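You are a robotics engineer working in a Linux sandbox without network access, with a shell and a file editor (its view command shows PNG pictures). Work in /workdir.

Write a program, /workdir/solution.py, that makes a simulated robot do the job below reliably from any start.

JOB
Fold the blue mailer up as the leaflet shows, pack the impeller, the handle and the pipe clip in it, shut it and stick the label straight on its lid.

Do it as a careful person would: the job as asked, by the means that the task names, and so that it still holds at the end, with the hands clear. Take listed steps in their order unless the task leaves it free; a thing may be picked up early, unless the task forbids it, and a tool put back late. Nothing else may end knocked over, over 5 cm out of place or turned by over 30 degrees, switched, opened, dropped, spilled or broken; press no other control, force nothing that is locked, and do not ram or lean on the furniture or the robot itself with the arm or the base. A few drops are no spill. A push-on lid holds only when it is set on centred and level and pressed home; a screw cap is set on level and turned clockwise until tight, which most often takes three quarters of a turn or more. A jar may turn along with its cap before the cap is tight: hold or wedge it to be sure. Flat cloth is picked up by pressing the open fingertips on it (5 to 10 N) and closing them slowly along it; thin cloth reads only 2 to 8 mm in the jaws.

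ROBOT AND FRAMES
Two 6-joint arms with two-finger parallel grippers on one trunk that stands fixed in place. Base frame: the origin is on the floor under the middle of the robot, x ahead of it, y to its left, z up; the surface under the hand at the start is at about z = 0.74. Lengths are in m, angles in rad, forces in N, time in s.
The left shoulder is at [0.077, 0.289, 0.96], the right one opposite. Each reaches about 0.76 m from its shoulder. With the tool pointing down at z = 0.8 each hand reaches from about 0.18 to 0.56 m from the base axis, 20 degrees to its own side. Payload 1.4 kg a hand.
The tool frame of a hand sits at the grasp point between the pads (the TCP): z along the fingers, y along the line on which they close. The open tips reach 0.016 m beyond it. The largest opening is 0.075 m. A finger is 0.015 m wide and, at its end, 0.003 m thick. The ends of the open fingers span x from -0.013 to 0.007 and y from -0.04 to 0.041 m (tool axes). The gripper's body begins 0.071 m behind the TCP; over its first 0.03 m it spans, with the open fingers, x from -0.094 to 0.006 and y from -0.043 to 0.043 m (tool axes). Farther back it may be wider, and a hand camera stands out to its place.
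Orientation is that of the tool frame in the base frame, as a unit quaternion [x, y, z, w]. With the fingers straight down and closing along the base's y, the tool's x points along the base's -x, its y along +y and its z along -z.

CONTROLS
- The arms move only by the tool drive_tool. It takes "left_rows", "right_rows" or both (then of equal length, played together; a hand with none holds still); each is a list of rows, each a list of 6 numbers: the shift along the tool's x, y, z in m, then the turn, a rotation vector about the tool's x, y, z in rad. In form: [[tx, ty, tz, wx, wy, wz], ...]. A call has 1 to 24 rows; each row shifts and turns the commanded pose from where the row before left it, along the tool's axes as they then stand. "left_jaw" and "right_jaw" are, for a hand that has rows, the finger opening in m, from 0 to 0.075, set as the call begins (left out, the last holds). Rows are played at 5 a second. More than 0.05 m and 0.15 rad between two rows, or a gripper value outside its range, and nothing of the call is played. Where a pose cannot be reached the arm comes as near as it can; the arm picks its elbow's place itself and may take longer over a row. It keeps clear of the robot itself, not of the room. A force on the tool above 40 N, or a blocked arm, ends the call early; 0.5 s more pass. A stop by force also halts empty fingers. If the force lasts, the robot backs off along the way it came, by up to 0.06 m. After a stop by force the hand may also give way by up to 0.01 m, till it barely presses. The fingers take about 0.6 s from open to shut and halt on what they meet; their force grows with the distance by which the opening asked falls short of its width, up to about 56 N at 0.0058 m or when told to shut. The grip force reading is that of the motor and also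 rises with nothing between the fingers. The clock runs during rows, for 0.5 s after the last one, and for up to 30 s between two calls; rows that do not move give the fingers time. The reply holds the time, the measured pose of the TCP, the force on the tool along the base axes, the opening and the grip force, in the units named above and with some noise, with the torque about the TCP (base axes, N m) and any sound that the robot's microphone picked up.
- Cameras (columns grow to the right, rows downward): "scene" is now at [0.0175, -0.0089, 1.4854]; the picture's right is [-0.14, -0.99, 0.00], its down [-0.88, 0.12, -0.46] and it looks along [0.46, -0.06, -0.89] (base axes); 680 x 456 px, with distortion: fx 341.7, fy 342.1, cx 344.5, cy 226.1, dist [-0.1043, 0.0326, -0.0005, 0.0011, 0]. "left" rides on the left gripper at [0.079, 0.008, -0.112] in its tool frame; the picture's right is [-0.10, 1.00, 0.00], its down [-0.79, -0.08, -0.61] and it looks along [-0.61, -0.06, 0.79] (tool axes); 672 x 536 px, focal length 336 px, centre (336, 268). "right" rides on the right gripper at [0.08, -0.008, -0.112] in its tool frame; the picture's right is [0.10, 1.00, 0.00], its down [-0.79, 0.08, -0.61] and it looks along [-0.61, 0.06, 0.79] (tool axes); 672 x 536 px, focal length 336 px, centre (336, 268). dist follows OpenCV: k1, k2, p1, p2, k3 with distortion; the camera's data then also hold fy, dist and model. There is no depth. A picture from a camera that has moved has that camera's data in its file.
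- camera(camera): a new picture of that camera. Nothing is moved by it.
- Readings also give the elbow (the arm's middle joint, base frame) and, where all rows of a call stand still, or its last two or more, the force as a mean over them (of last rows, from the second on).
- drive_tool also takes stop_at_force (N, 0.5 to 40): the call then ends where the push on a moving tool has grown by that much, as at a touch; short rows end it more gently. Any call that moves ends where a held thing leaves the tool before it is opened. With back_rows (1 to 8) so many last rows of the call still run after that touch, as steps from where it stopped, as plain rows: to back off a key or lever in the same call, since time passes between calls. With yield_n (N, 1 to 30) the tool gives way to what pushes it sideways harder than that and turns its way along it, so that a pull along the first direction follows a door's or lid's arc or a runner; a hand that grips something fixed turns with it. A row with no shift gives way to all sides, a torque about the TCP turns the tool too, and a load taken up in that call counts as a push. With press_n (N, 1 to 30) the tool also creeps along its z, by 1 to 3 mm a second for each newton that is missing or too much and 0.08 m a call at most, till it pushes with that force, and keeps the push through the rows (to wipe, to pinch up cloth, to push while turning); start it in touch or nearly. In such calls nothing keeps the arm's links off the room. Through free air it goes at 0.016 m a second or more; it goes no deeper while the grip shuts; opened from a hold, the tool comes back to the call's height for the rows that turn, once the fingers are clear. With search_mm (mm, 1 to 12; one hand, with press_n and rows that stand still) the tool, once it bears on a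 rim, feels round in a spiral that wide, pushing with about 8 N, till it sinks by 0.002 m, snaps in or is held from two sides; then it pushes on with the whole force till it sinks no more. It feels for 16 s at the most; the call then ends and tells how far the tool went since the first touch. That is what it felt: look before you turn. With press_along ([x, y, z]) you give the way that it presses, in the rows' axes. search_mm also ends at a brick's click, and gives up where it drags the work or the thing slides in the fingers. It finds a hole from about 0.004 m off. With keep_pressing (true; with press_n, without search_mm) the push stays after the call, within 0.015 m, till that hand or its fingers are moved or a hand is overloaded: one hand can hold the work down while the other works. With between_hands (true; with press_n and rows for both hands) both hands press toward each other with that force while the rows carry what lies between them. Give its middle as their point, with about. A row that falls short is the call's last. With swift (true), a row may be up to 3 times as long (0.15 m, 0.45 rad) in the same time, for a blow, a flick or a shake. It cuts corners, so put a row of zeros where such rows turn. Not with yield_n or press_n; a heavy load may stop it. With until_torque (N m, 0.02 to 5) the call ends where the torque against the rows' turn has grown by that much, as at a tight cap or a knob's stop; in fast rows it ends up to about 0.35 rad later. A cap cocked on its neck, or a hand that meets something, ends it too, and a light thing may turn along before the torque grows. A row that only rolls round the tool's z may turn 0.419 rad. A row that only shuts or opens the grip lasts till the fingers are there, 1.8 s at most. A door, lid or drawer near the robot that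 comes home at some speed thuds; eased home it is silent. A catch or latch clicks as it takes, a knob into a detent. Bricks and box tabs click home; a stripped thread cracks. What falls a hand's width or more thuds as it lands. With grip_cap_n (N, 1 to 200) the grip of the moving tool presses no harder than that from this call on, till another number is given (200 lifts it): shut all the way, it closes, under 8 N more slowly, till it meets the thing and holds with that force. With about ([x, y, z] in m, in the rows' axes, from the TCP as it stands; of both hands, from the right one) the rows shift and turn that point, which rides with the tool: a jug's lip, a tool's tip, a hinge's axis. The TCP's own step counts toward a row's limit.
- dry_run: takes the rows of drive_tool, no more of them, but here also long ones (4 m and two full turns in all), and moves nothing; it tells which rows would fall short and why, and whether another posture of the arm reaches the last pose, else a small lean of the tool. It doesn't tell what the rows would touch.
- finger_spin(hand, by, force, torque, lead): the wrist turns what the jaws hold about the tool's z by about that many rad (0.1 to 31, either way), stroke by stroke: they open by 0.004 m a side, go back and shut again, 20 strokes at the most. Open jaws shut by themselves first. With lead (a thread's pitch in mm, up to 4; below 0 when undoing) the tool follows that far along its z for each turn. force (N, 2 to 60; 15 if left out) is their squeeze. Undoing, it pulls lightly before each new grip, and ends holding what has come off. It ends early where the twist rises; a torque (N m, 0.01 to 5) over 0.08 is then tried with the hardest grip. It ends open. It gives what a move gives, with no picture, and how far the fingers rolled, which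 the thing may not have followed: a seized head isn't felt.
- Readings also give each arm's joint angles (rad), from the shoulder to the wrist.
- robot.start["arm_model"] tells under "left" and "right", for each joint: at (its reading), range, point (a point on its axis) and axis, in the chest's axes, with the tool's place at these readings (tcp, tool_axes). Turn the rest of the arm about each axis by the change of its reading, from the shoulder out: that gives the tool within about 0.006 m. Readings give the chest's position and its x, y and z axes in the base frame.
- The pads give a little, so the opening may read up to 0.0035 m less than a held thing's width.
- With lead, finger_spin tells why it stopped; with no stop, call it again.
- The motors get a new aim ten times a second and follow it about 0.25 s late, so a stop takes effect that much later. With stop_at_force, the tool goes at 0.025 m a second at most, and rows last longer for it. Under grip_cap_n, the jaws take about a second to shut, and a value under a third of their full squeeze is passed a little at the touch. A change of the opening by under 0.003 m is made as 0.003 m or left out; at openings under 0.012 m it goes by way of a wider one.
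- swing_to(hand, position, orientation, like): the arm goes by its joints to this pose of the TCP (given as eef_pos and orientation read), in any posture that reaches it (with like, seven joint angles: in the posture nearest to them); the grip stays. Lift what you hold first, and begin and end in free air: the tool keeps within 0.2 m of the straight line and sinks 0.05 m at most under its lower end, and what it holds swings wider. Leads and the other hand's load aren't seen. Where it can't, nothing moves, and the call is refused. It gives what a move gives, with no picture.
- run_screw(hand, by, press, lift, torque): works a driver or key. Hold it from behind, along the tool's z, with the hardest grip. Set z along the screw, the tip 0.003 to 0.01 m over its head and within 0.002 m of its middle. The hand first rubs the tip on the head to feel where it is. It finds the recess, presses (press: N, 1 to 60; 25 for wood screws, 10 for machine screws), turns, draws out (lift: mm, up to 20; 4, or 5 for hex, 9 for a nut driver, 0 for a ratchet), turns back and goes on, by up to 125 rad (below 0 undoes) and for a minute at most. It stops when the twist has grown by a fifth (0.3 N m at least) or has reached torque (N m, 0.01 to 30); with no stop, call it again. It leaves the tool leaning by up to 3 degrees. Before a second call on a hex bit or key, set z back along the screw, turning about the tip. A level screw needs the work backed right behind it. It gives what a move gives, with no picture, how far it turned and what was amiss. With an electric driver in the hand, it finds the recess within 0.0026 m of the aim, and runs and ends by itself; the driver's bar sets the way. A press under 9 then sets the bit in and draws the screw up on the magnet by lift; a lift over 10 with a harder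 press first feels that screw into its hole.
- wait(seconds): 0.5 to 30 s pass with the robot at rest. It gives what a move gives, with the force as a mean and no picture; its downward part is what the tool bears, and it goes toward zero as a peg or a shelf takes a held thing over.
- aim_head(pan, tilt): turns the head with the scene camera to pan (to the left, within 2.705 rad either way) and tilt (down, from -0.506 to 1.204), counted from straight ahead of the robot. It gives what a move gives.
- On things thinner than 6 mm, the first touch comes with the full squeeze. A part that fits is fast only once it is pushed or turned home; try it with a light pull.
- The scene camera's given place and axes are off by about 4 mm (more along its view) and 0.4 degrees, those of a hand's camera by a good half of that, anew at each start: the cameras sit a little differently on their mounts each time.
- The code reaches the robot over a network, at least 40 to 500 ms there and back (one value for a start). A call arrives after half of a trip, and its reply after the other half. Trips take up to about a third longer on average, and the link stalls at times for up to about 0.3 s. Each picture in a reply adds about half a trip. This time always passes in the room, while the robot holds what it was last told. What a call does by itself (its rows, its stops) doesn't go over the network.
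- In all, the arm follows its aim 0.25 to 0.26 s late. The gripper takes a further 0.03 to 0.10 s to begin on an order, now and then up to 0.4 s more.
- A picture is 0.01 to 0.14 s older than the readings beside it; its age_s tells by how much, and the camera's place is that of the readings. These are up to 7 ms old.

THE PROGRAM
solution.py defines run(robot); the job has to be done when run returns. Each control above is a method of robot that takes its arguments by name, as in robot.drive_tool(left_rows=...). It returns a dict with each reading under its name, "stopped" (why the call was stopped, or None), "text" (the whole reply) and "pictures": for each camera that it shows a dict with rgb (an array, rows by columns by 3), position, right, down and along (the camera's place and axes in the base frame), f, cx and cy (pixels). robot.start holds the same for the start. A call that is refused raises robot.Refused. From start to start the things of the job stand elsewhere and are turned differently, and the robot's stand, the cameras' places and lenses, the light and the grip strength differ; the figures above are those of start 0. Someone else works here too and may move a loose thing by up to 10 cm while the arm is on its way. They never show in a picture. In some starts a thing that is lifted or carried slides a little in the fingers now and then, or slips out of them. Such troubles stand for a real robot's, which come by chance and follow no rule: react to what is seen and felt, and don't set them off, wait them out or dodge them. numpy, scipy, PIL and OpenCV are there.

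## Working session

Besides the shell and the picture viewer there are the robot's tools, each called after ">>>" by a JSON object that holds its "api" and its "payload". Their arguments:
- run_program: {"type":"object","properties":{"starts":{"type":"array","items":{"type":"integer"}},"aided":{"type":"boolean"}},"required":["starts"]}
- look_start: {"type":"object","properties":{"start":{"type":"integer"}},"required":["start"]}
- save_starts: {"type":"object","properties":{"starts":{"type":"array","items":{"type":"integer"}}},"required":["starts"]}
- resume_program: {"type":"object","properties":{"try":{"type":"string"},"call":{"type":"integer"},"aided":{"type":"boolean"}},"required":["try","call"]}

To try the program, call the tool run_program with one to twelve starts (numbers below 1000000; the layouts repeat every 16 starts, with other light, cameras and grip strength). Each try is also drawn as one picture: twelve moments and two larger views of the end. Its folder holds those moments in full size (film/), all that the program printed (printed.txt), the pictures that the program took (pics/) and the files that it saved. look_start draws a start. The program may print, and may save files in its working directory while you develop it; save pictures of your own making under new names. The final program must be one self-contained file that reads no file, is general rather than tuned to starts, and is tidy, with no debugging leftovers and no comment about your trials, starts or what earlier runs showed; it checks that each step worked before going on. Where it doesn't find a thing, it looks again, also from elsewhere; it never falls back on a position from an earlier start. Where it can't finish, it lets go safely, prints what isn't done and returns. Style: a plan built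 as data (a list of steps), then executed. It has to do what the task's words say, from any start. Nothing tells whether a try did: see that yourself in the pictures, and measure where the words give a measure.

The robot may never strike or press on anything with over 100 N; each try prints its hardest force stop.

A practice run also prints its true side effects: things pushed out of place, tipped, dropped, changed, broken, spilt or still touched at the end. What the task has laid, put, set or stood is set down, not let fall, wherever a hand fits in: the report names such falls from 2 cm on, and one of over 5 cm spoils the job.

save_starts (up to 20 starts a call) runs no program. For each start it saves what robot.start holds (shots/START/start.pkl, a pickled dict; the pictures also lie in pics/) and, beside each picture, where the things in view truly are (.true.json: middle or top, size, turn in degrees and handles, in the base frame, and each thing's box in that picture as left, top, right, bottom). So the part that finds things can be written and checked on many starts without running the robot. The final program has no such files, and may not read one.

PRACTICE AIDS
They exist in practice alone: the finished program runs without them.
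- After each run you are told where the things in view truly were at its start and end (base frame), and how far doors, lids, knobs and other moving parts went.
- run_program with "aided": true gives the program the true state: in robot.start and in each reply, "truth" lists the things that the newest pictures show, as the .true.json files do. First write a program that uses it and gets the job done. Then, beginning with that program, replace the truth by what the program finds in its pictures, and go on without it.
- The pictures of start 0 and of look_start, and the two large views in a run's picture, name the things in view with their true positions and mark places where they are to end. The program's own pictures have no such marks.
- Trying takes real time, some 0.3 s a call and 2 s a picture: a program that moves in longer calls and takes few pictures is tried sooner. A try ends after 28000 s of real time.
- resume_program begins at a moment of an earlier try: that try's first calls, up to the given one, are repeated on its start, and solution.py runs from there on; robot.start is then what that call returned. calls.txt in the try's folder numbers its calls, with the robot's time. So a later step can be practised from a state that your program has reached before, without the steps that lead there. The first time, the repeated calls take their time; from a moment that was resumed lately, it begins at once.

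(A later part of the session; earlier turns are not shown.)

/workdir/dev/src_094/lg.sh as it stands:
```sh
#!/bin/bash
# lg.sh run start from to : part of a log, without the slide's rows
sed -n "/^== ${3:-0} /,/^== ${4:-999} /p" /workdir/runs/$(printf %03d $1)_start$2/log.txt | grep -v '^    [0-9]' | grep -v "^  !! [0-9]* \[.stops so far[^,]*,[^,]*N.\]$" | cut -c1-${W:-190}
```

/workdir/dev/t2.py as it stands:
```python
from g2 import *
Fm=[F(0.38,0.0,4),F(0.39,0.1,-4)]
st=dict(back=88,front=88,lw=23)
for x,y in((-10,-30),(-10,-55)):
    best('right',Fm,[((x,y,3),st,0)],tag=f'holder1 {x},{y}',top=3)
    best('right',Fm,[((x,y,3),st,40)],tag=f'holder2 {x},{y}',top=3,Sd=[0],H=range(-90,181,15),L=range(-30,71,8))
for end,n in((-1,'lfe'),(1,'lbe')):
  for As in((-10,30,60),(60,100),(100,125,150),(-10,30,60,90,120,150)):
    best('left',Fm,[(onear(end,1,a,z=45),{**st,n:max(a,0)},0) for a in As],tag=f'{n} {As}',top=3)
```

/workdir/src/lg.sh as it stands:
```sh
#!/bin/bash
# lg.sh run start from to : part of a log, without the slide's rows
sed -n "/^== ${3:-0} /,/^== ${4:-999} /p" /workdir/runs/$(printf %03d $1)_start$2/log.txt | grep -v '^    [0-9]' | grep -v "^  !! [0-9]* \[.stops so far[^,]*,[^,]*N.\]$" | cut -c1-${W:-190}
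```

View /tmp/m.png

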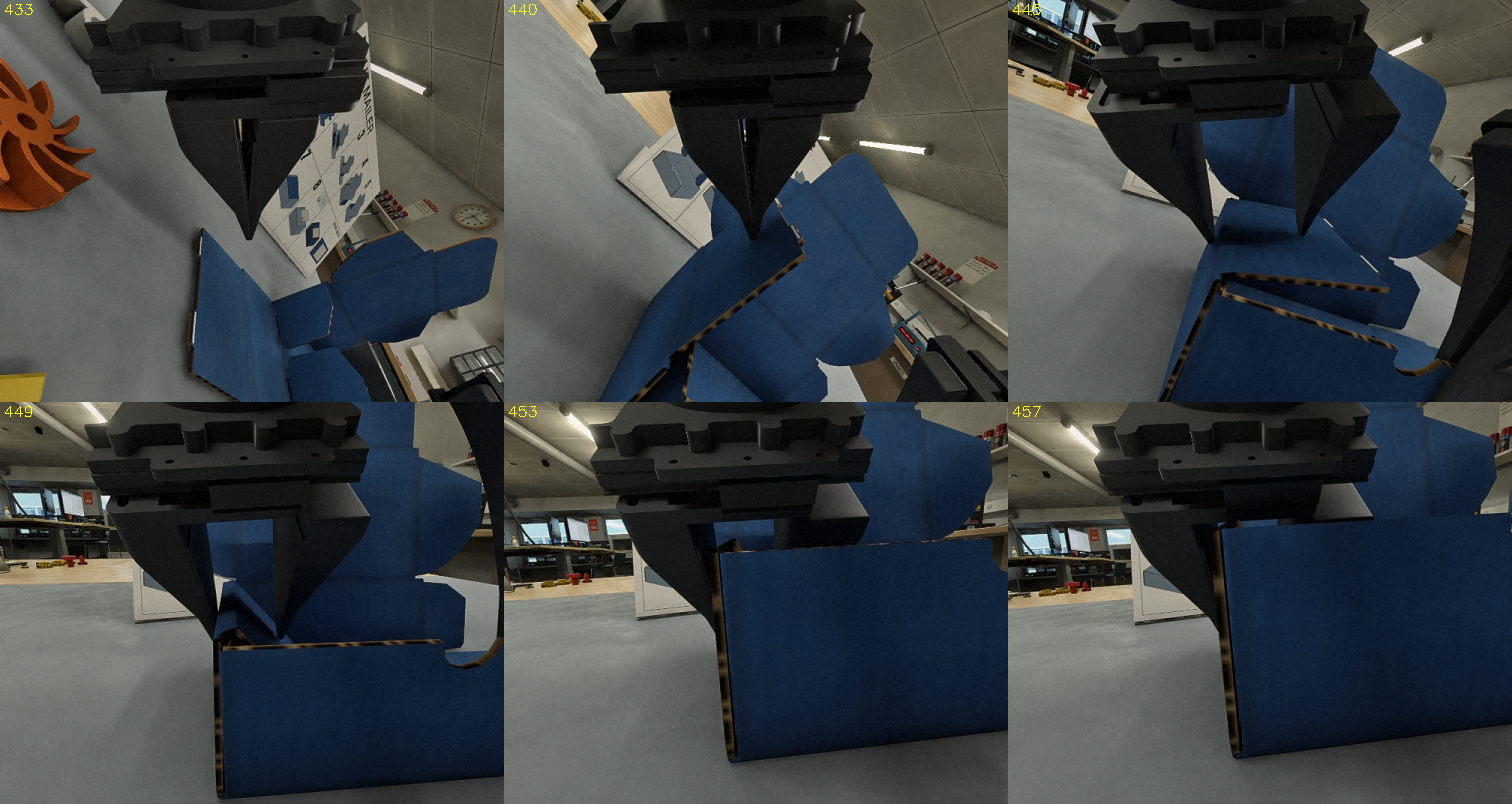

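```bash
cd /workdir/runs; grep -n "" 100_start135/log.txt | sed -n '/^[0-9]*:== 19 wipe_wall left @553/,$p' | grep -v "== 1[0-7] \|check\|look[0-9]" | sed 's/^[0-9]*://; s/box([^)]*) //; s/e([^)]*) //' | cut -c1-150 | head -64
```

```text
== 19 wipe_wall left @553 t=1128
wipe 57 48 [7.  0.3 4.1] #555 l:[-15.7  66.8  60.7] F[ 1  2 -2] j47.7/1 back=89 lbe=90 lfe=89 li=68 lo=89 lt=39
wipe 56 38 [14.   0.6  9.7] #557 l:[-15.9  67.8  51.3] F[-3  3  3] j37.8/1 li=80 lo=90 lt=48
wipe 50 34 [20.   0.9 16.1] #559 l:[-10.8  68.6  39.9] F[-4  3  2] j33.2/1 li=92 lt=55
wipe 40 32 [20.   1.1 19.8] #561 l:[ 0.9 69.3 33.7] F[-5  4  3] j32.2/1 li=97
wipe 28 30 [20.   1.1 19.6] #563 l:[14.  71.6 28.3] F[-1  0  3] j29.5/2 li=100 lt=57
wipe 20 30 [19.3  1.1 18.1] #565 l:[24.2 71.5 22.5] F[-1  1  3] j29.5/1 
wipe 19 30 [17.6  1.  16.4] #567 l:[25.8 70.3 21.8] F[-1  1  2] j29.5/1 
== 20 lock_wall left @567 t=1143 l-res [ -6.1  -8.9   4.7 -61.1  40.3  -1.9]
close #569 l:[25.6 78.4 21.2] F[-1  5  3] j8.7/38 li=115 lt=65
press 20 #570 l:[22.  82.4 14.8] F[-6  3 26] j8.7/38 
eased #572 l:[21.9 81.4 13.9] F[-5  4 27] j13.0/1 li=108 lt=70
close #575 l:[25.  79.8 21.7] F[ 1  2 -2] j9.0/37 li=113 lt=67
press 23 #576 l:[19.2 83.1 12.9] F[-5  3 29] j9.0/37 
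eased #578 l:[19.6 82.3 12.4] F[-4  1 28] j13.3/0 li=106 lt=70
close #581 l:[24.1 79.8 20.9] F[-1  5 -2] j9.3/34 li=113 lt=67
press 26 #582 l:[16.4 83.5 10.9] F[-7  3 33] j9.0/34 
eased #584 l:[16.2 83.4 10.2] F[-6  2 33] j13.3/1 li=109 lt=70
close #587 l:[23.2 79.6 22.5] F[ 0  6 -2] j9.3/33 li=114 lt=66
press 29 #588 l:[14.3 84.  10.6] F[-8  3 32] j9.0/32 
eased #590 l:[13.5 83.4  9.5] F[-5  1 32] j13.3/1 li=107 lt=70
left #594 l:[ -6.1 163.1 120.7] F[ 0 -1 -2] j75.0/0 lfe=85 li=69 lo=52 lt=40
EXC 20 @594 the tabs of the left wall didn't click ['lock_wall']
Trouble in folding the left side wall: the tabs of the left wall didn't click.
stock front57/? back83/? lid2/? tuck2/0.8 lo51/51.4 lt51/39.5 li48/68.7 lfe87/84.6 lbe90/89.4 lw-2/6.0 ro2/? rt-5/? ri0/? rfe1/? rbe-14/? rw-0/? #611 
held #625 r:[-60.9 -28.2  41.5] F[-3 -1 10] j2.5/56 
carried #628 r:[-62.8 -25.8  41.5] F[ 0 -1 12] j2.5/56 
back #637 
held #649 r:[-63.2 -27.4  40. ] F[-2 -1 11] j2.2/56 
  arc 103 now 102 b0 shift[ 2.1 -1.4  6.5] #657 l:[ 29.6  58.9 202.3] F[ 2  1 -3] j0.0/44 back=92 front=86 lw=2 lid=6
  measure back likely 86 -> 90.3+-1.3 true 89.7 #660 back=90 front=83 lw=6 lid=2
== 18 curl_wall left 137 18 @660 t=1334 l-res [-13.8 -54.4  34.5  -8.3  -4.6 -18.7]
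== 19 wipe_wall left @664 t=1345
wipe 57 48 [4.  0.4 3.6] #666 l:[-11.   70.   61.5] F[ 2  4 -2] j48.0/1 lfe=90 lo=90
wipe 56 38 [8.8 0.8 7.7] #668 l:[-12.2  72.1  53.7] F[-3  6  4] j38.1/1 li=78 lt=46
wipe 50 34 [14.6  1.3 12. ] #670 l:[-9.8 73.1 43.4] F[-4  6  3] j33.5/1 li=90 lt=53
wipe 40 32 [19.1  1.7 15.7] #672 l:[-0.4 74.4 33.9] F[-4  5  3] j31.6/2 li=97 lt=56
wipe 28 30 [19.5  1.8 16.6] #674 l:[14.7 75.7 26.4] F[-3  2  5] j29.1/2 li=101 lt=58
wipe 20 30 [18.8  1.7 16. ] #676 l:[24.  76.8 21.1] F[-1  1  4] j29.1/1 
wipe 19 30 [17.7  1.6 15. ] #678 l:[24.8 75.1 20.7] F[-1  1  3] j28.8/1 li=103
== 20 lock_wall left @678 t=1360 l-res [ -2.2 -10.4   1.2 -67.   33.   -9.9]
close #680 l:[25.6 82.6 20.1] F[0 5 3] j9.0/37 li=116 lt=64
press 20 #681 l:[21.9 86.7 13.3] F[-6  4 28] j9.0/37 
eased #683 l:[22.7 85.4 13.4] F[-5  2 28] j13.3/2 li=107 lt=70
close #686 l:[26.3 84.  20.9] F[2 2 0] j9.0/36 li=113 lt=67
press 23 #687 l:[18.4 86.4 11.5] F[-2  2 32] j9.0/35 
eased #689 l:[19.4 86.  11.8] F[-5  3 31] j13.3/1 li=107 lt=70
close #692 l:[25.4 84.3 21.6] F[ 1  5 -2] j9.3/32 li=113 lt=67
press 26 #693 l:[17.4 86.8 11.6] F[-5  4 33] j9.0/30 
eased #695 l:[17.4 87.1 11.1] F[-5  2 32] j13.3/1 li=107 lt=70
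close #698 l:[25.7 84.5 22.6] F[ 3  2 -1] j9.3/33 li=114 lt=66
press 29 #699 l:[17.  89.3 11.6] F[-3  2 34] j9.0/32 
eased #701 l:[17.3 88.5 11.5] F[-4  1 35] j13.3/1 li=107 lt=70
left #705 l:[ -7.  164.1 119.9] F[ 1 -1 -3] j75.0/0 lfe=85 li=70 lo=52 lt=40
EXC 20 @705 the tabs of the left wall didn't click ['lock_wall']
Trouble in folding the left side wall: the tabs of the left wall didn't click.
stock front56/? back84/? lid3/0.9 tuck1/0.7 lo50/51.4 lt52/39.5 li49/69.3 lfe87/84.6 lbe90/89.4 lw-0/5.9 ro6/? rt-5/? ri1/? rfe-2/? rbe-14/? rw-2/? #7
back #724 
held #734 r:[-60.  -26.5  42.2] F[-3 -1 11] j2.5/56 back=84
  arc 103 now 102 b0 shift[ 1.2 -1.5  6.7] #742 l:[ 27.9  58.7 201.9] F[ 2  0 -2] j0.0/38 back=92 front=87 lw=1 lid=7
  measure back likely 86 -> 89.2+-1.4 true 89.7 #745 back=90 front=82 lw=6 lid=2
== 18 curl_wall left 137 18 @745 t=1497 l-res [-12.6 -44.3  19.7   1.3  -3.3 -19.1]
== 19 wipe_wall left @749 t=1507
wipe 57 48 [5.7 0.5 4. ] #751 l:[-13.6  67.2  60.8] F[ 1  2 -2] j48.7/1 lfe=90 lo=90
```

```bash
cd /workdir/runs; for d in 100_start12[5678] 100_start13[04]; do sed -n '/^== 19 /,/^== 21 /p' $d/log.txt | grep -v "^  \|^==" | sed 's/box([^)]*) //; s/#[0-9]* //; s/e([^)]*) //; s/\[[^]]*\] l:/l:/' | cut -c1-120; echo; done | head -70
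```

```text
wipe 57 48 l:[-2.7 61.8 74.6] F[1 3 0] j48.0/0 lbe=90 lfe=90 li=17 lo=90 lt=63
wipe 56 38 l:[-2.4 62.7 61.3] F[-3  4  4] j38.1/1 li=41 lt=70
wipe 50 34 l:[-1.  63.4 48.5] F[-3  4  4] j32.6/1 li=63 lt=75
wipe 40 32 l:[ 1.9 64.8 33.5] F[-1  1  5] j31.9/1 back=83 li=71 lt=80
wipe 28 30 l:[ 8.6 68.5 21.6] F[-2  0  5] j29.1/1 li=75 lt=85
wipe 20 30 l:[17.  69.4 16.4] F[-5  2  7] j29.1/1 lt=88
wipe 19 30 l:[18.2 69.1 15.8] F[-5  1  3] j29.0/1 
close l:[17.3 74.7 19.5] F[ 5  0 -4] j8.8/36 front=86 li=111 lt=69
press 20 l:[12.5 78.3 12. ] F[-2 -1 27] j8.7/36 
eased l:[13.9 77.4 12. ] F[-2 -1 26] j12.7/0 li=109
close l:[17.4 74.7 24.4] F[ 0  0 -4] j8.8/37 li=112
press 23 l:[13.2 78.6 14.4] F[-7  1 26] j8.6/37 
eased l:[13.5 78.4 15.4] F[0 0 4] j13.7/0 li=109
close l:[13.8 76.6 24.9] F[ 3 -1  1] j9.1/30 
press 26 l:[ 5.2 80.4 11. ] F[-6  0 30] j9.1/30 li=107 lt=73
eased l:[10.2 78.  16. ] F[-2  1  7] j13.1/0 back=88 li=90 lt=90

wipe 57 48 l:[-1.5 66.5 73.3] F[0 3 0] j48.1/0 lbe=91 lfe=91 li=13 lo=90 lt=62
wipe 56 38 l:[-0.8 69.3 60. ] F[-3  6  5] j38.2/0 lbe=93 lfe=95 lt=88
wipe 50 34 l:[ 1.3 70.3 51.9] F[-4  4  6] j34.6/2 li=35 lt=90
wipe 40 32 l:[ 2.6 72.6 38.6] F[1 2 6] j31.9/2 back=85 lfe=90 li=51 lt=94
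wipe 28 30 l:[ 7.2 73.8 21.4] F[0 1 6] j29.3/2 lbe=91 li=63 lt=96
wipe 20 30 l:[13.8 73.9 15. ] F[-7  3  7] j29.5/2 li=65
wipe 19 30 l:[14.9 74.1 14. ] F[-9  3  5] j29.6/3 
close l:[12.7 82.7 17.5] F[ 4  2 -6] j8.7/34 front=87 li=109 lt=71
press 20 l:[ 8.8 89.  13.5] F[-1  1 28] j8.7/33 
eased l:[13.1 86.9 14.6] F[-3  0 26] j12.7/0 back=88 front=85 lbe=90 li=86 lt=94

wipe 57 48 l:[-3.1 58.8 75.3] F[0 1 0] j48.2/0 lbe=90 lfe=90 li=11 lo=90 lt=69
wipe 56 38 l:[-2.2 59.2 62.7] F[-3  4  4] j38.4/1 lt=95
wipe 50 34 l:[-0.4 59.3 49.8] F[-4  5  4] j33.1/2 li=39
wipe 40 32 l:[-0.1 60.2 34.5] F[0 2 5] j31.9/1 li=54
wipe 28 30 l:[ 6.9 62.8 20. ] F[-1  1  4] j29.3/1 li=64
wipe 20 30 l:[15.8 64.2 18.4] F[-6  1  8] j29.3/1 li=66
wipe 19 30 l:[18.2 63.6 18.5] F[-9  2  7] j29.3/2 
close l:[19.6 70.3 21.7] F[ 0  4 -4] j8.6/36 li=110 lt=70
press 20 l:[15.1 70.2 15.9] F[-6  2 22] j8.6/36 
eased l:[14.9 69.4 13.4] F[-3  1 21] j13.7/0 li=88 lt=91

wipe 57 48 l:[ 1.2 61.2 80.1] F[ 1  3 -1] j48.1/0 lfe=92 li=12 lo=90 lt=59
wipe 56 38 l:[ 0.5 62.3 63.5] F[-2  4  4] j38.2/1 lfe=94 lt=91
wipe 50 34 l:[ 1.8 62.4 50.6] F[-3  4  6] j34.0/1 li=35 lt=96
wipe 40 32 l:[ 2.6 63.7 36.9] F[0 2 5] j31.4/2 lfe=92 li=52
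wipe 28 30 l:[ 7.4 66.9 19.5] F[-1  0  4] j28.3/1 lbe=91 lfe=90 li=64
wipe 20 30 l:[12.1 68.7 16.6] F[-8  3 10] j28.5/2 li=66
wipe 19 30 l:[14.  68.3 16.6] F[-9  2  9] j28.5/2 
close l:[14.3 74.  20.7] F[ 1  4 -8] j8.7/39 front=86 li=111 lt=69
press 20 l:[10.8 76.8 15.3] F[-4  2 23] j8.7/39 
eased l:[11.  76.2 12.6] F[-4  0 20] j12.7/0 li=88 lt=92

wipe 57 48 l:[-2.8 61.4 78.5] F[1 3 0] j48.2/1 lbe=90 lfe=90 li=12 lo=90 lt=60
wipe 56 38 l:[-3.1 62.7 62. ] F[-3  4  5] j38.2/1 lbe=93 lfe=93 lt=90
wipe 50 34 l:[-0.9 62.6 47.1] F[-2  4  4] j34.2/2 li=43 lt=92
wipe 40 32 l:[ 0.4 64.2 33.2] F[1 2 5] j31.5/1 li=59
wipe 28 30 l:[ 6.7 67.4 19.2] F[-1  1  4] j29.8/2 lbe=89 lfe=90 li=67
wipe 20 30 l:[14.3 68.2 15.5] F[-8  2  8] j29.8/2 li=69
wipe 19 30 l:[17.1 67.5 15.5] F[-6  2  4] j29.8/2 
close l:[16.4 74.  19. ] F[ 7  2 -5] j8.6/35 li=110 lt=70
press 20 l:[10.5 77.6 13.1] F[ 0  0 28] j8.6/35 
eased l:[14.  75.5 13.8] F[-2  2 25] j13.6/0 back=87 li=89 lt=90

wipe 57 48 l:[-1.  61.4 76.6] F[-1  3  0] j47.9/0 lbe=90 lfe=90 li=12 lo=90 lt=64
wipe 56 38 l:[-0.6 62.6 59.3] F[-3  4  5] j38.2/2 li=20 lt=91
wipe 50 34 l:[ 0.7 63.2 47.7] F[-3  4  6] j32.9/2 li=43 lt=94
wipe 40 32 l:[-0.1 64.  33.4] F[0 1 6] j32.5/2 li=54 lt=96
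wipe 28 30 l:[ 5.8 68.1 19.5] F[-1  0  4] j29.6/2 back=86 li=61 lt=98
wipe 20 30 l:[14.6 67.7 16.4] F[-8  2  6] j29.8/3 
wipe 19 30 l:[15.9 67.5 15.7] F[-7  2  7] j29.8/2 
close l:[15.3 73.8 18.9] F[ 0  4 -6] j8.7/37 li=110 lt=70
press 20 l:[12.4 77.4 14.4] F[-5  2 25] j8.7/37 
```

```bash
cd /workdir/runs; grep -c "measure .* None" {097,099,100}_start*/log.txt | grep -v ":0"; grep -h "measure .* None" {097,099,100}_start*/log.txt | cut -c1-100; cat /tmp/t2.py | head -30; cat /tmp/ed.py; cd ../src; W=170 ./lg.sh 100 131 32 39 | head -50
```

```text
097_start102/log.txt:1
097_start109/log.txt:1
097_start110/log.txt:1
097_start111/log.txt:1
097_start98/log.txt:1
099_start112/log.txt:1
099_start114/log.txt:2
100_start126/log.txt:3
100_start129/log.txt:1
100_start133/log.txt:1
100_start135/log.txt:1
  measure right back ear likely 86 -> None true 90.6 #419 box(410,193,2,t7) e(6,-5,-1) lw=2 lid=15 r
  measure left back ear likely 85 -> None true 82.6 #331 box(423,63,-4) e(-1,6,1) lbe=83
  measure left back ear likely 39 -> None true 34.4 #355 box(405,78,4) e(13,-6,-2) lbe=34
  measure right back ear likely 85 -> None true 92.8 #571 box(411,196,0,t4) e(4,15,3) lw=2 lid=19 rb
  measure right back ear likely 87 -> None true 91.4 #415 box(410,207,4,t5) e(11,0,1) lid=19 rbe=91
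  measure lid likely 89 -> None true 91.2 #731 box(393,25,30) e(-0,-2,-0) 
  measure right back ear likely 86 -> None true 92.3 #437 box(409,203,4,t5) e(8,3,-1) lid=14 rbe=92
  measure lid likely 89 -> None true 91.2 #809 box(370,16,27) e(9,3,0) 
  measure right back ear likely 86 -> None true 91.8 #420 box(389,206,1,t4) e(23,-6,0) lid=20 rbe=92
  measure right wing likely 90 -> None true 93.9 #646 box(407,64,2) e(16,-8,-1) 
  measure left wing likely 90 -> None true 93.5 #680 box(401,64,5) e(15,-8,-2) 
  measure left back ear likely 86 -> None true 58.4 #308 box(413,72,-2) e(17,-0,1) back=30 lbe=58 rb
  measure left back ear likely 85 -> None true 56.6 #312 box(438,59,-3) e(-7,3,-1) back=58 lbe=57
  measure left back ear likely 37 -> None true 8.3 #362 box(423,69,0) e(9,-1,0) back=89 lbe=8
import sys,pickle,numpy as np
sys.path.insert(0,'/workdir'); import solution as S
W=sys.stdout.write
st=pickle.load(open(f'/workdir/shots/0/start.pkl','rb')); R=S.Arm('right',st); L=S.Arm('left',st)
def m(a,P):
    q=a.posture(P); return '  --   ' if q is None else '%.2f(%d)'%(np.abs(a.limits.T-q).min(),np.abs(a.limits.T-q).min(0).argmin())
for x,y,yaw in ((0.41,0.02,30),(0.41,0.02,20),(0.39,0.02,30),(0.39,0.02,20),(0.39,0.04,20),(0.39,0.04,25)):
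  for lean,side in ((22,72),(30,72),(30,66)):
    F=S.pose((x,y,0.74),S.about('z',yaw))
    W(f'{x} {y} {yaw} {lean} {side} R: '+' '.join(m(R,F@S.pose((X/1e3,-(88.5+o)/1e3,(63+u)/1e3),S.aim('right',0,lean,sd or side))) for X,o,u,sd in ((0,0,0,0),(0,32,12,0),(-20,60,40,0),(-30,75,70,55),(-30,75,70,45)))
      +' L: '+' '.join(m(L,F@S.pose((X,Y,z),S.aim('left',90,25,sd))) for X,Y,z,sd in ((0.045,0.06,0.23,24),(0.045,0,0.215,24),(0.045,0,0.18,24),(0.015,0,0.14,0),(-0.015,0,0.085,-18),(-0.04,0,0.068,-5)))+'\n')
def sub(f,a,b,n=1):
    s=open('/workdir/src/'+f).read(); assert s.count(a)>=1,(f,a); assert n==0 or s.count(a)==1,('many',f,a); open('/workdir/src/'+f,'w').write(s.replace(a,b))
== 32 carry_box left 0.425 0.06 @545 t=1089
carried #548 l:[13.6 77.2 20.6] F[ 2 -1  8] j9.0/36 box(437,66,0) e(-10,-2,-1) back=89 front=89
== 33 let_wall_go left @548 t=1094
== 34 step_back @551 t=1102
back #555 box(436,68,0) e(-9,-2,-1) 
== 35 pack impeller @555 t=1108
  seen 0.96 [-7. -5.] 0 T[440. 402. 748.] y26 t0 e[-3.   0.5] #558 
  near 0.92 [-4.5 -3.5] 0 T[440. 402. 748.] y26 t0 e[-7.5 -3. ] #561 
  gripped [0.5 0.9 2.1] j51.5/18 T[441. 402. 748.] y26 t0  #567 
  over T[-20.  -8.  93.] y25 t11  #571 l:[-25.1  -7.9  88.5] F[ 0  0 -3] j51.5/18 
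  down [-2.5  1.5  1. ] j51.5/18 T[ -8. -27.  16.] y24 t12  #578 
  packed True 0.78 T[ -8. -31.  11.] y24 t0 e[-1.1 -1.7] #581 
== 36 pack handle @582 t=1154
  seen 0.90 [-17.1   0.4] 0 T[352. 412. 748.] y100 t0 e[-12.2   6.3] #585 
  near 0.85 [ 0.4 -0.6] 0 T[352. 412. 748.] y100 t0 e[-11.9   5.6] #587 
  gripped [-3.1 -0.6  0.3] j10.4/26 T[348. 412. 748.] y100 t0  #593 
  over T[-6.  4. 90.] y-91 t27  #598 l:[ 5.2  1.7 94. ] F[ 1  1 -4] j10.1/25 
  down [ 1.2 -0.7  3.3] j10.4/26 T[32.  1. 17.] y-91 t26  #605 
  packed True 0.82 T[30.  1. 11.] y-91 t0 e[-6.  -4.8] #608 box(436,68,0) e(-10,-3,-1) 
== 37 pack pipe clip @609 t=1207
  seen 0.95 [-19.2   1.8] 1 T[541. 410. 748.] y123 t0 e[-11.9   3.6] #612 
  near 0.91 [ 1.8 -2.2] 2 T[541. 410. 748.] y123 t0 e[-10.1   1.4] #615 
  gripped [-1.7 -0.  -0.7] j39.2/20 T[542. 411. 748.] y123 t0  #620 
  !! 622 ['stopped in row 8 (left hand): the held thing left the tool; the commanded pose is now the measured one']
EXC 37 @623 the move was cut short: stopped in row 8 (left hand): the held thing left the tool; the commanded pose is now  ['pack', 'move', 'play']
Trouble in packing the pipe clip: the move was cut short: stopped in row 8 (left hand): the held thing left the tool; the commanded pose is now the measured one.
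stock front89/? back89/? lid0/0.7 tuck3/1.2 lo89/89.6 lt90/91.3 li90/88.1 lfe89/89.5 lbe89/89.5 lw6/6.5 ro89/? rt90/? ri90/? rfe89/? rbe90/? rw0/? #637 box(436,68,0) e(-1
== 37 pack pipe clip @637 t=1270
EXC 37 @657 the pipe clip is nowhere to be seen ['pack', 'find_part']
Trouble in packing the pipe clip: the pipe clip is nowhere to be seen.
stock front89/? back89/? lid-1/? tuck2/0.4 lo89/89.6 lt90/91.3 li90/88.1 lfe89/89.5 lbe89/89.5 lw6/6.5 ro90/? rt90/? ri90/? rfe89/? rbe89/? rw-0/? #671 
== 37 pack pipe clip @671 t=1345
EXC 37 @674 the pipe clip isn't where it was ['pack', 'shelve', 'pick_up']
Trouble in packing the pipe clip: the pipe clip isn't where it was.
stock front89/? back89/? lid-1/? tuck2/0.4 lo89/89.6 lt90/91.3 li90/88.1 lfe89/89.5 lbe89/89.5 lw6/6.5 ro90/? rt90/? ri90/? rfe89/? rbe89/? rw-0/? #688 
== 37 pack pipe clip @688 t=1390
EXC 37 @706 the left hand can't reach the pipe clip ['pack', 'shelve']
Trouble in packing the pipe clip: the left hand can't reach the pipe clip.
Not done: packing the pipe clip; folding the tuck flap and the right wing; folding the left wing; shutting the lid; laying the label on the lid; pressing the label down.
END 37 711
```

```bash
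cd /workdir/src; cat g_parts.py; sed -n 1,171p d_xfind.py
```

```text
# ---------------------------------------------------------------- the parts

class Handling:
    """How the left hand takes a part (mm, degrees, in the part's frame), and where it goes in the mailer."""

    def __init__(self, at, heading, width, lean, home, tilt, turns):
        self.width, self.lean, self.turns, self.jaw = width, lean, turns, min(75, width + 29)
        self.grips = [pose((0, at * MM, 0), about("z", heading + flip)) for flip in (0, 180)]
        self.round = len(turns) > 3
        self.home = pose(np.multiply(home[:3], MM), about("z", home[3]) @ about("x", tilt)) @ inverse(self.grips[0])


HANDLING = {
    "impeller": Handling(0, 0, 53, 24, (-14, -30, 8, 0), -12, range(0, 360, 30)),
    "handle": Handling(9.5, 0, 11, 20, (41, 0, 13, -90), 27, (0, 25, -25)),
    "pipe clip": Handling(2.5, -90, 41, 24, (-13, 36, 7, 0), 10, (0, 18, -18)),
}
CLEAR_OF_FOLDING = 0.345
SHELF = [(x, y) for y in (0.41, 0.51) for x in (0.44, 0.34, 0.54)]


def on_table(part):
    return pose((*part.pose[:2, 3], TABLE), part.pose[:3, :3])


def outline_of(part, place):
    return carry(place, np.vstack([outline for outline, _ in part.shapes]))


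def to_other_parts(rig, part, points):
    others = np.vstack([outline_of(other, on_table(other)) for other in rig.parts.values() if other is not part])
    return cdist(points[:, :2], others[:, :2]).min()


def is_packed(rig, part):
    return np.all(np.abs(carry(inverse(rig.mailer.frame), part.pose[:3, 3])[:2]) < (0.05, 0.075))


def seen_inside(rig, part):
    """Look down into the open box for a part."""
    for x, y in ((-18, 10), (-10, -25), (-18, 45)):
        rig.move("left", [rig.spot("left", x, y + out, 150, 90, 10, 0) for out in (150 * (rig.where("left")[1] > 150), 0)], jaw=75)
        if part.search(rig.picture("left"), rig.mailer.x[:2], 0.07, 0.45) and is_packed(rig, part):
            return True
    return False


def find_part(rig, part):
    """Look for a part with the head's camera, then with the left hand's from several places."""
    if part.search(rig.picture("scene"), (0.42, 0.15), (0.27, 0.42)):
        return
    if rig.mailer.angle("left outer") > 80 and seen_inside(rig, part):
        return
    for least, x, y in product((part.sure, part.sure - 0.15), (0.26, 0.41), (0.43, 0.18)):
        place = pose((x, y, 0.94), aim("left", 0, 0))
        if rig.room("left", [place], 75, lambda points, k: rig.mailer.distance(points) - 0.02)[-1] > 0:
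            rig.travel("left", place, jaw=75)
            if part.search(rig.picture("left"), (x + 0.08, y), 0.15, least):
                return
    raise Trouble(f"the {part.name} is nowhere to be seen")


def carried(start, end, rise):
    """The way of the fingertips with a part between two places. The hand turns by the front."""
    first, last = (np.arctan2(-m[1, 0], -m[0, 0]) for m in (start, end))
    middle = pose((start + end)[:3, 3] / 2, turn(UP * (last - first) / 2) @ start[:3, :3])
    return [raised(place, rise) for place in (start, middle, end)]


def plan_carry(rig, part, places, leans):
    """The grip on a part, and one of the places for it, that leave the arm most room; or None."""
    how, options = HANDLING[part.name], []

    def room(place, jaw):
        return rig.room("left", [raised(place, 100), place], jaw,
                        lambda points, k: rig.mailer.distance(points) + 0.012 + (k == 0))[-1]

    for grip, lean in product(how.grips, leans):
        grip = grip @ pose(axes=aim("left", 0, lean))
        fingers = np.outer((1, -1), (0, how.jaw / 2 + 3, 0)) * MM
        for yaw in how.turns:
            start = on_table(part) @ pivot(grip[:3, 3], UP * yaw * DEG) @ grip
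            tips = carry(start, fingers)
            spare = min(room(start, how.jaw), to_other_parts(rig, part, tips) - 0.003, rig.mailer.distance(tips).min() + 0.003, 0.015)
            cost = 2e-4 * abs(lean - leans[0]) + 0.002 * start[0, 0] + (0 if how.round else 6e-4 * abs(yaw))
            if spare > 0:
                options.append((spare - cost, len(options), start, grip))
    for *_, start, grip in sorted(options, reverse=True):
        for place in places:
            if room(place @ grip, how.width + 9) > 0:
                return start, place @ grip
    return None


def pick_up(rig, part, plan):
    """Grip the part where it lies now. Returns the fingertips' pose at its new place, or None if it can't go there."""
    how, arm = HANDLING[part.name], rig.arms["left"]

    def has_stayed(before):
        return np.all(np.less(off_by(part.pose, before), (20, 15)))

    for _ in range(4):
        chosen, before = plan(), part.pose
        if chosen is None:
            return None
        grip, end = inverse(on_table(part)) @ chosen[0], chosen[1]
        rig.travel("left", raised(chosen[0], 100), jaw=how.jaw, settle=1)
        view = rig.picture("left")
        if not (part.search(view, before[:2, 3], 0.03, 0.65) or part.search(view, before[:2, 3], 0.14)):
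            part.pose = None
            raise Trouble(f"the {part.name} isn't where it was")
        rig.show(f"  seen {part.score:.2f} {(part.pose-before)[:2,3]*1e3} {off_by(part.pose, before)[1]:.0f} {rig.part(part)}")
        if has_stayed(before):
            before = part.pose
            rig.move("left", raised(on_table(part) @ grip, 34), step=15, settle=1)
            found = part.search(rig.picture("left"), before[:2, 3], 0.005, 0.55)
            rig.show(f"  near {part.score:.2f} {(part.pose-before)[:2,3]*1e3} {off_by(part.pose, before)[1]:.0f} {rig.part(part)}")
            if found and has_stayed(before):
                break
            part.pose = before
    start, part.pose = on_table(part) @ grip, None
    rig.move("left", raised(start, 24), step=10, settle=1)
    rig.move("left", [raised(start, 5), start], step=5, force=[(0, 0, 0), -UP], settle=1)
    rig.move("left", start, jaw=0, grip_cap_n=22, force=-UP, rest=9)
    rig.call("camera", camera="left"); rig.show(f"  gripped {(arm.tip-start)[:3,3]*1e3} j{arm.jaw*1e3:.1f}/{arm.squeeze:.0f} {rig.part(part)}")
    if not -6 < arm.jaw / MM - how.width < 15:
        raise Trouble(f"the fingers have missed the {part.name}")
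    rig.taken_from = start
    return end


def set_down(rig, end):
    arm = rig.arms["left"]
    rig.move("left", raised(end, 12), step=10, settle=2, loaded=True)
    rig.move("left", [raised(end, 3), raised(end, -1)], step=3, force=[(0, 0, 0), -3 * UP], loaded=True)
    rig.call("camera", camera="left"); rig.show(f"  down {(arm.tip-end)[:3,3]*1e3} j{arm.jaw*1e3:.1f}/{arm.squeeze:.0f} {rig.part(rig.last)}")
    rig.taken_from = None
    rig.move("left", end, jaw=min(75, arm.jaw / MM + 9), grip_cap_n=200, rest=4)


def shelve(rig, name):
    """Set a part down aside, turned the way that suits packing."""
    part, how = rig.parts[name], HANDLING[name]
    places = []
    for (x, y), facing in product(SHELF, (30, 100)):
        grip = pose((x, y, TABLE), about("z", facing))
        place = grip @ inverse(how.grips[0])
        if to_other_parts(rig, part, outline_of(part, place)) > 0.03:
            if rig.room("left", [raised(grip @ pose(axes=aim("left", 0, how.lean)), up) for up in (100, 0)], how.jaw)[-1] > 0.008:
                places.append(place)
    end = pick_up(rig, part, lambda: plan_carry(rig, part, places, (15, 0, 30, -15)))
    if end is None:
        raise Trouble(f"the left hand can't reach the {name}")
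    way = carried(rig.arms["left"].goal, end, 32)
    rig.move("left", way[0], step=8, loaded=True)
    rig.move("left", way[1:], step=22, swing=7, loaded=True)
    set_down(rig, end)
    rig.move("left", raised(end, 100), step=15)
    if not part.search(rig.picture("left"), end[:2, 3], 0.05, 0.6):
        raise Trouble(f"the {name} isn't where it was set down")
    rig.show(f"  shelved {part.score:.2f} {rig.part(part)}")


def clear_away(rig, name):
    part = rig.parts[name]
    if part.pose is None:
        find_part(rig, part)
    if outline_of(part, on_table(part))[:, 1].min() < CLEAR_OF_FOLDING:
        shelve(rig, name)


def pack(rig, name):
    """Set a part down on the mailer's floor."""
    part, how = rig.parts[name], HANDLING[name]

    def plan():
        return plan_carry(rig, part, [rig.mailer.frame @ how.home], [how.lean])

    if part.pose is None:
        find_part(rig, part)
    if is_packed(rig, part):
        return
    end = pick_up(rig, part, plan)
    if end is None:
        shelve(rig, name)
        end = pick_up(rig, part, plan)
    if end is None:
        raise Trouble(f"the left hand can't take the {name} into the mailer")
    local = inverse(rig.mailer.frame) @ end

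    def place(up):
        inward = (local[:3, 3] - (-0.035, 0, 0)) * (1, 1, 0) * np.interp(up, [12, 80], [0, 0.5])
        return raised(rig.mailer.frame @ pose(-inward) @ local, up)

    gate = beside(rig, "left", place(80), -15, 240 - local[1, 3] / MM, 0)
    way = carried(rig.arms["left"].goal, raised(gate, -45), 45)
    rig.move("left", way[0], step=10, loaded=True)
    rig.move("left", [*way[1:], place(80)], step=22, swing=7, settle=1, loaded=True)
    rig.look("left")
    rig.show(f"  over {rig.part(part)}", "left")
    rig.move("left", [place(76), place(38)], step=10, settle=1, loaded=True)
    rig.mailer.laden.add("base")
    set_down(rig, place(0))
    rig.move("left", [place(38), place(90)], step=12)
    rig.mailer.shaken(4, 2)
    view = rig.picture("left")
    rig.mailer.update(view)
    found = part.search(view, place(0)[:2, 3], 0.04, 0.45) or seen_inside(rig, part)
    rig.show(f"  packed {found} {part.score:.2f} {rig.part(part)}")
    rig.move("left", raised(gate, 20))
    if not (found and is_packed(rig, part)):
        raise Trouble(f"the {name} doesn't show in the box")


# ---------------------------------------------------------------- searching

class Chart:
    """A picture redrawn on a level plane. Rows run along x, columns along y."""

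    def __init__(self, view, height, centre, reach, cell):
        self.view, self.height, self.cell = view, height, cell
        self.corner = np.subtract(centre[:2], reach)
        x, y = np.meshgrid(*[low + np.arange(2 * r / cell) * cell for low, r in
                             zip(self.corner, np.broadcast_to(reach, 2))], indexing="ij")
        self.places = np.dstack([x, y])
        points = np.c_[x.ravel(), y.ravel(), np.full(x.size, height)]
        self.pixels = view.project(points).reshape(*x.shape, 2).astype(np.float32)
        ahead = view.depth(points) > 0.6 * np.linalg.norm(points - view.eye, axis=1)
        self.seen = ahead.reshape(x.shape) & ~view.covered(self.pixels)

    def draw(self, image):
        return cv2.remap(image.astype(np.float32), self.pixels, None, cv2.INTER_LINEAR) * self.seen

    def stamp(self, shapes, radius):
        """Outlines (in metres about the middle), each with its value, as a small square map."""
        n = int(radius / self.cell)
        fine = np.zeros((3 * (2 * n + 1),) * 2, np.float32)
        for outline, value in shapes:
            cv2.fillPoly(fine, [np.round(3 * (outline[:, 1::-1] / self.cell + n) + 1).astype(np.int32)], value)
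        return cv2.GaussianBlur(cv2.resize(fine, (2 * n + 1,) * 2, interpolation=cv2.INTER_AREA), (0, 0), 0.6)

    def match(self, image, stamps, centre, reach):
        """The best fit within reach of any of the stamps, which are given by their yaw: score (1 at best), x, y, yaw."""
        def spread(values, kernel):
            return cv2.filter2D(values.astype(np.float32), -1, kernel, borderType=cv2.BORDER_CONSTANT)

        evidence, best = self.draw(image), (-1, 0, 0, 0)
        near = np.all(np.abs(self.places - centre[:2]) <= reach, 2)
        for yaw, (stamp, window) in stamps.items():
            own = spread(0.25 + 0.75 * self.seen, stamp ** 2)
            scores = 2 * spread(evidence, stamp) / (spread(evidence ** 2, window) + np.maximum(own, 0.6 * (stamp ** 2).sum()))
            k = np.unravel_index(np.where(near, scores, -1).argmax(), scores.shape)
            best = max(best, (scores[k], *self.places[k], yaw))
        return best


def ring(radius, start, end, centre=0.0):
    return [(radius * cos(a), centre + radius * sin(a)) for a in np.linspace(start, end, 24)]


def oblong(x0, x1, y, middle=0):
    return [(x0, middle - y), (x1, middle - y), (x1, middle + y), (x0, middle + y)]


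def coloured(low, high, view):
    """Where the picture has a strong colour with a hue between these degrees."""
    hue, saturation, value = cv2.split(cv2.cvtColor(view.rgb / 255, cv2.COLOR_RGB2HSV))
    inside = np.minimum(hue - low, high - hue) / 4
    return np.clip(inside, 0, 1) * np.clip((saturation - 0.3) / 0.2, 0, 1) * (value > 0.1)


def lighter(view, size):
    """How much lighter than its surroundings each pixel is, as a ratio's logarithm."""
    grey = view.rgb.mean(2)
    small = cv2.resize(grey, None, fx=0.25, fy=0.25, interpolation=cv2.INTER_AREA)
    around = cv2.medianBlur(np.clip(small, 0, 255).astype(np.uint8), size)
    return np.log((grey + 8) / (cv2.resize(around, grey.shape[::-1]) + 8.0))


def white(view):
    colourless = view.rgb.min(2) > 0.72 * view.rgb.max(2)
    return np.clip((lighter(view, 35 if view.name in HANDS else 11) - 0.04) / 0.16, 0, 1) * colourless


def contrast(view):
    """1 where the picture is as light as anything within a finger's width on the feeder's level, -1 where it is as dark."""
    size = int(0.026 * view.focus[0] * -view.pose[2, 2] / (view.eye[2] - FEEDER_TOP)) | 1
    grey = cv2.GaussianBlur(view.rgb.min(2), (0, 0), size / 16)
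    light, dark = (extreme(grey, np.ones((size, size), np.uint8)) for extreme in (cv2.dilate, cv2.erode))
    return np.clip(2.5 * (2 * grey - light - dark) / (1.04 * light - dark + 3), -1, 1)


class Thing:
    """Something with a known outline (mm) at a known height, the score that is sure to be it, and where it was last seen."""

    def __init__(self, name, test, height, shapes, sure=0.7, yaws=range(0, 360, 6), margin=7):
        self.name, self.test, self.height, self.sure, self.yaws, self.margin = name, test, height, sure, yaws, margin
        self.shapes = [(np.c_[outline, np.zeros(len(outline))] * MM, value) for outline, value in shapes]
        self.radius = max(np.linalg.norm(outline, axis=1).max() for outline, _ in self.shapes)
        self.pose = None

    def search(self, view, centre, reach, least=None):
        """Look for it within reach of the centre. Returns whether it is there."""
        def stamps(yaws):
            made = {}
            for yaw in yaws:
                stamp = chart.stamp([(outline @ about("z", yaw).T, value) for outline, value in self.shapes],
                                    self.radius + (self.margin + 3) * MM)
                edge = np.ones((2 * int(self.margin * MM / chart.cell) + 1,) * 2, np.uint8)
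                made[yaw] = stamp, cv2.dilate((np.abs(stamp) > 0.1).astype(np.float32), edge)
            return made

        evidence = self.test(view)
        chart = Chart(view, self.height, centre, np.add(reach, self.radius), 2.5 * MM)
        _, x, y, yaw = chart.match(evidence, stamps(self.yaws), centre, np.add(reach, 0.02))
        chart = Chart(view, self.height, (x, y), self.radius + 0.02, MM)
        yaws = yaw + np.arange(-6, 7, 1.5) if len(self.yaws) > 1 else self.yaws
        self.score, x, y, yaw = chart.match(evidence, stamps(yaws), (x, y), 0.015)
        found = self.score > (least or self.sure)
        if found:
            self.pose = pose((x, y, self.height), about("z", yaw))
        return found


def make_parts():
    bar = [(47.5, -15), (47.5, 4), (36.5, 15), (-36.5, 15), (-47.5, 4), (-47.5, -15),
           (-36.5, -15), (-36.5, -1), (-31, 4), (31, 4), (36.5, -1), (36.5, -15)]
    plate = [(-27, -20), (27, -20), (27, -12), (-27, -12)]
    clasp = ring(20.5, 118, 422, 2.5) + ring(15, 422, 118, 2.5)
    return {part.name: part for part in (
        Thing("handle", partial(coloured, 38, 68), TABLE + 9 * MM, [(bar, 1)], 0.65),
        Thing("impeller", partial(coloured, 4, 36), TABLE + 7 * MM, [(ring(26.5, 0, 360), 1)], yaws=[0]),
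        Thing("pipe clip", white, TABLE + 15 * MM, [(plate, 1), (clasp, 1)], 0.82))}


LABEL_LONG, LABEL_WIDE, OVERHANG = 91, 100, 23
LABEL = oblong(0, LABEL_LONG, LABEL_WIDE / 2)
FEEDER_TOP = TABLE + 75 * MM


def make_label():
    """The label on its feeder. Its origin is the middle of the edge that stands out."""
    feeder, text, bar_code = oblong(OVERHANG, LABEL_LONG + 11, 60), oblong(42, 86, 32, 11), oblong(11, 25, 32, 2)
    return Thing("label", contrast, FEEDER_TOP, [(feeder, -1), (LABEL, 1), (text, 0), (bar_code, -1)], yaws=range(-48, 49, 6), margin=0)


def fit_sheet(view, place, outline, sigma):
    """Fit the outline (mm) of a white sheet to a picture, from a guess of its pose with this doubt (mm, degrees).

    Returns the pose, and the share of the edge in view that matches."""
    sheet = Panel("", None, None, None, outline)
    rim, out, grey = sheet.rim[:, :3], sheet.rim[:, 3:], view.rgb.min(2)
    colourless = cv2.blur(view.tint, (5, 5)) < 0.15
    cov = np.diag(np.square(np.multiply(sigma, [MM] * 3 + [DEG] * 3)))
    change, steps = np.zeros(6), np.arange(-40, 40.1, 0.5)

    def drawn(x, points):
        return view.project(carry(place @ pose(x[:3], turn(x[3:])), points))

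    for k in range(10):
        pixels = drawn(change, rim)
        along = drawn(change, rim + np.cross(out, UP) * MM) - pixels
        normals = along[:, ::-1] * (1, -1) / np.linalg.norm(along, axis=1)[:, None]
        normals *= np.sign(((drawn(change, rim + out * MM) - pixels) * normals).sum(1))[:, None]
        jac = np.array([((drawn(change + 1e-4 * unit, rim) - pixels) * normals).sum(1) * 1e4 for unit in np.eye(6)]).T
        spread = np.hypot(1, np.sqrt(((jac @ cov) * jac).sum(1)) * 0.55 ** k)
        line = pixels[:, None] + normals[:, None] * steps[None, :, None]
        shade, covered = view.sample(grey, line), view.covered(line)
        paper = np.percentile(view.sample(grey, drawn(change, rim - out * 12 * MM)), 80)
        inside = np.min([np.roll(shade, n, 1) for n in (3, 6, 9)], 0)
        outside = np.max([np.roll(shade, -n, 1) for n in (3, 6, 9)], 0)
        slope = np.roll(shade, 1, 1) - np.roll(shade, -1, 1)
        good = (inside > 0.72 * paper) & (outside < 0.9 * inside) & (np.abs(steps) < np.minimum(35, 3 * spread)[:, None])
        good &= ~np.roll(covered, 4, 1) & ~np.roll(covered, -4, 1) & np.roll(view.sample(colourless, line, order=0), 9, 1)
        miss, ok = steps[np.where(good, slope, -1).argmax(1)], good.any(1)
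        step = np.zeros(6)
        for _ in range(4):
            weight = ok / spread / (1 + ((miss - jac @ step) / spread) ** 2) ** 2
            step = np.linalg.solve(np.linalg.inv(cov) + jac.T @ (weight[:, None] * jac),
                                   jac.T @ (weight * miss) - np.linalg.solve(cov, change))
        change += step
    shown = ~view.covered(pixels)
    return place @ pose(change[:3], turn(change[3:])), (ok & (np.abs(miss) < 1.6)).sum() / max(shown.sum(), len(rim) / 2)
```

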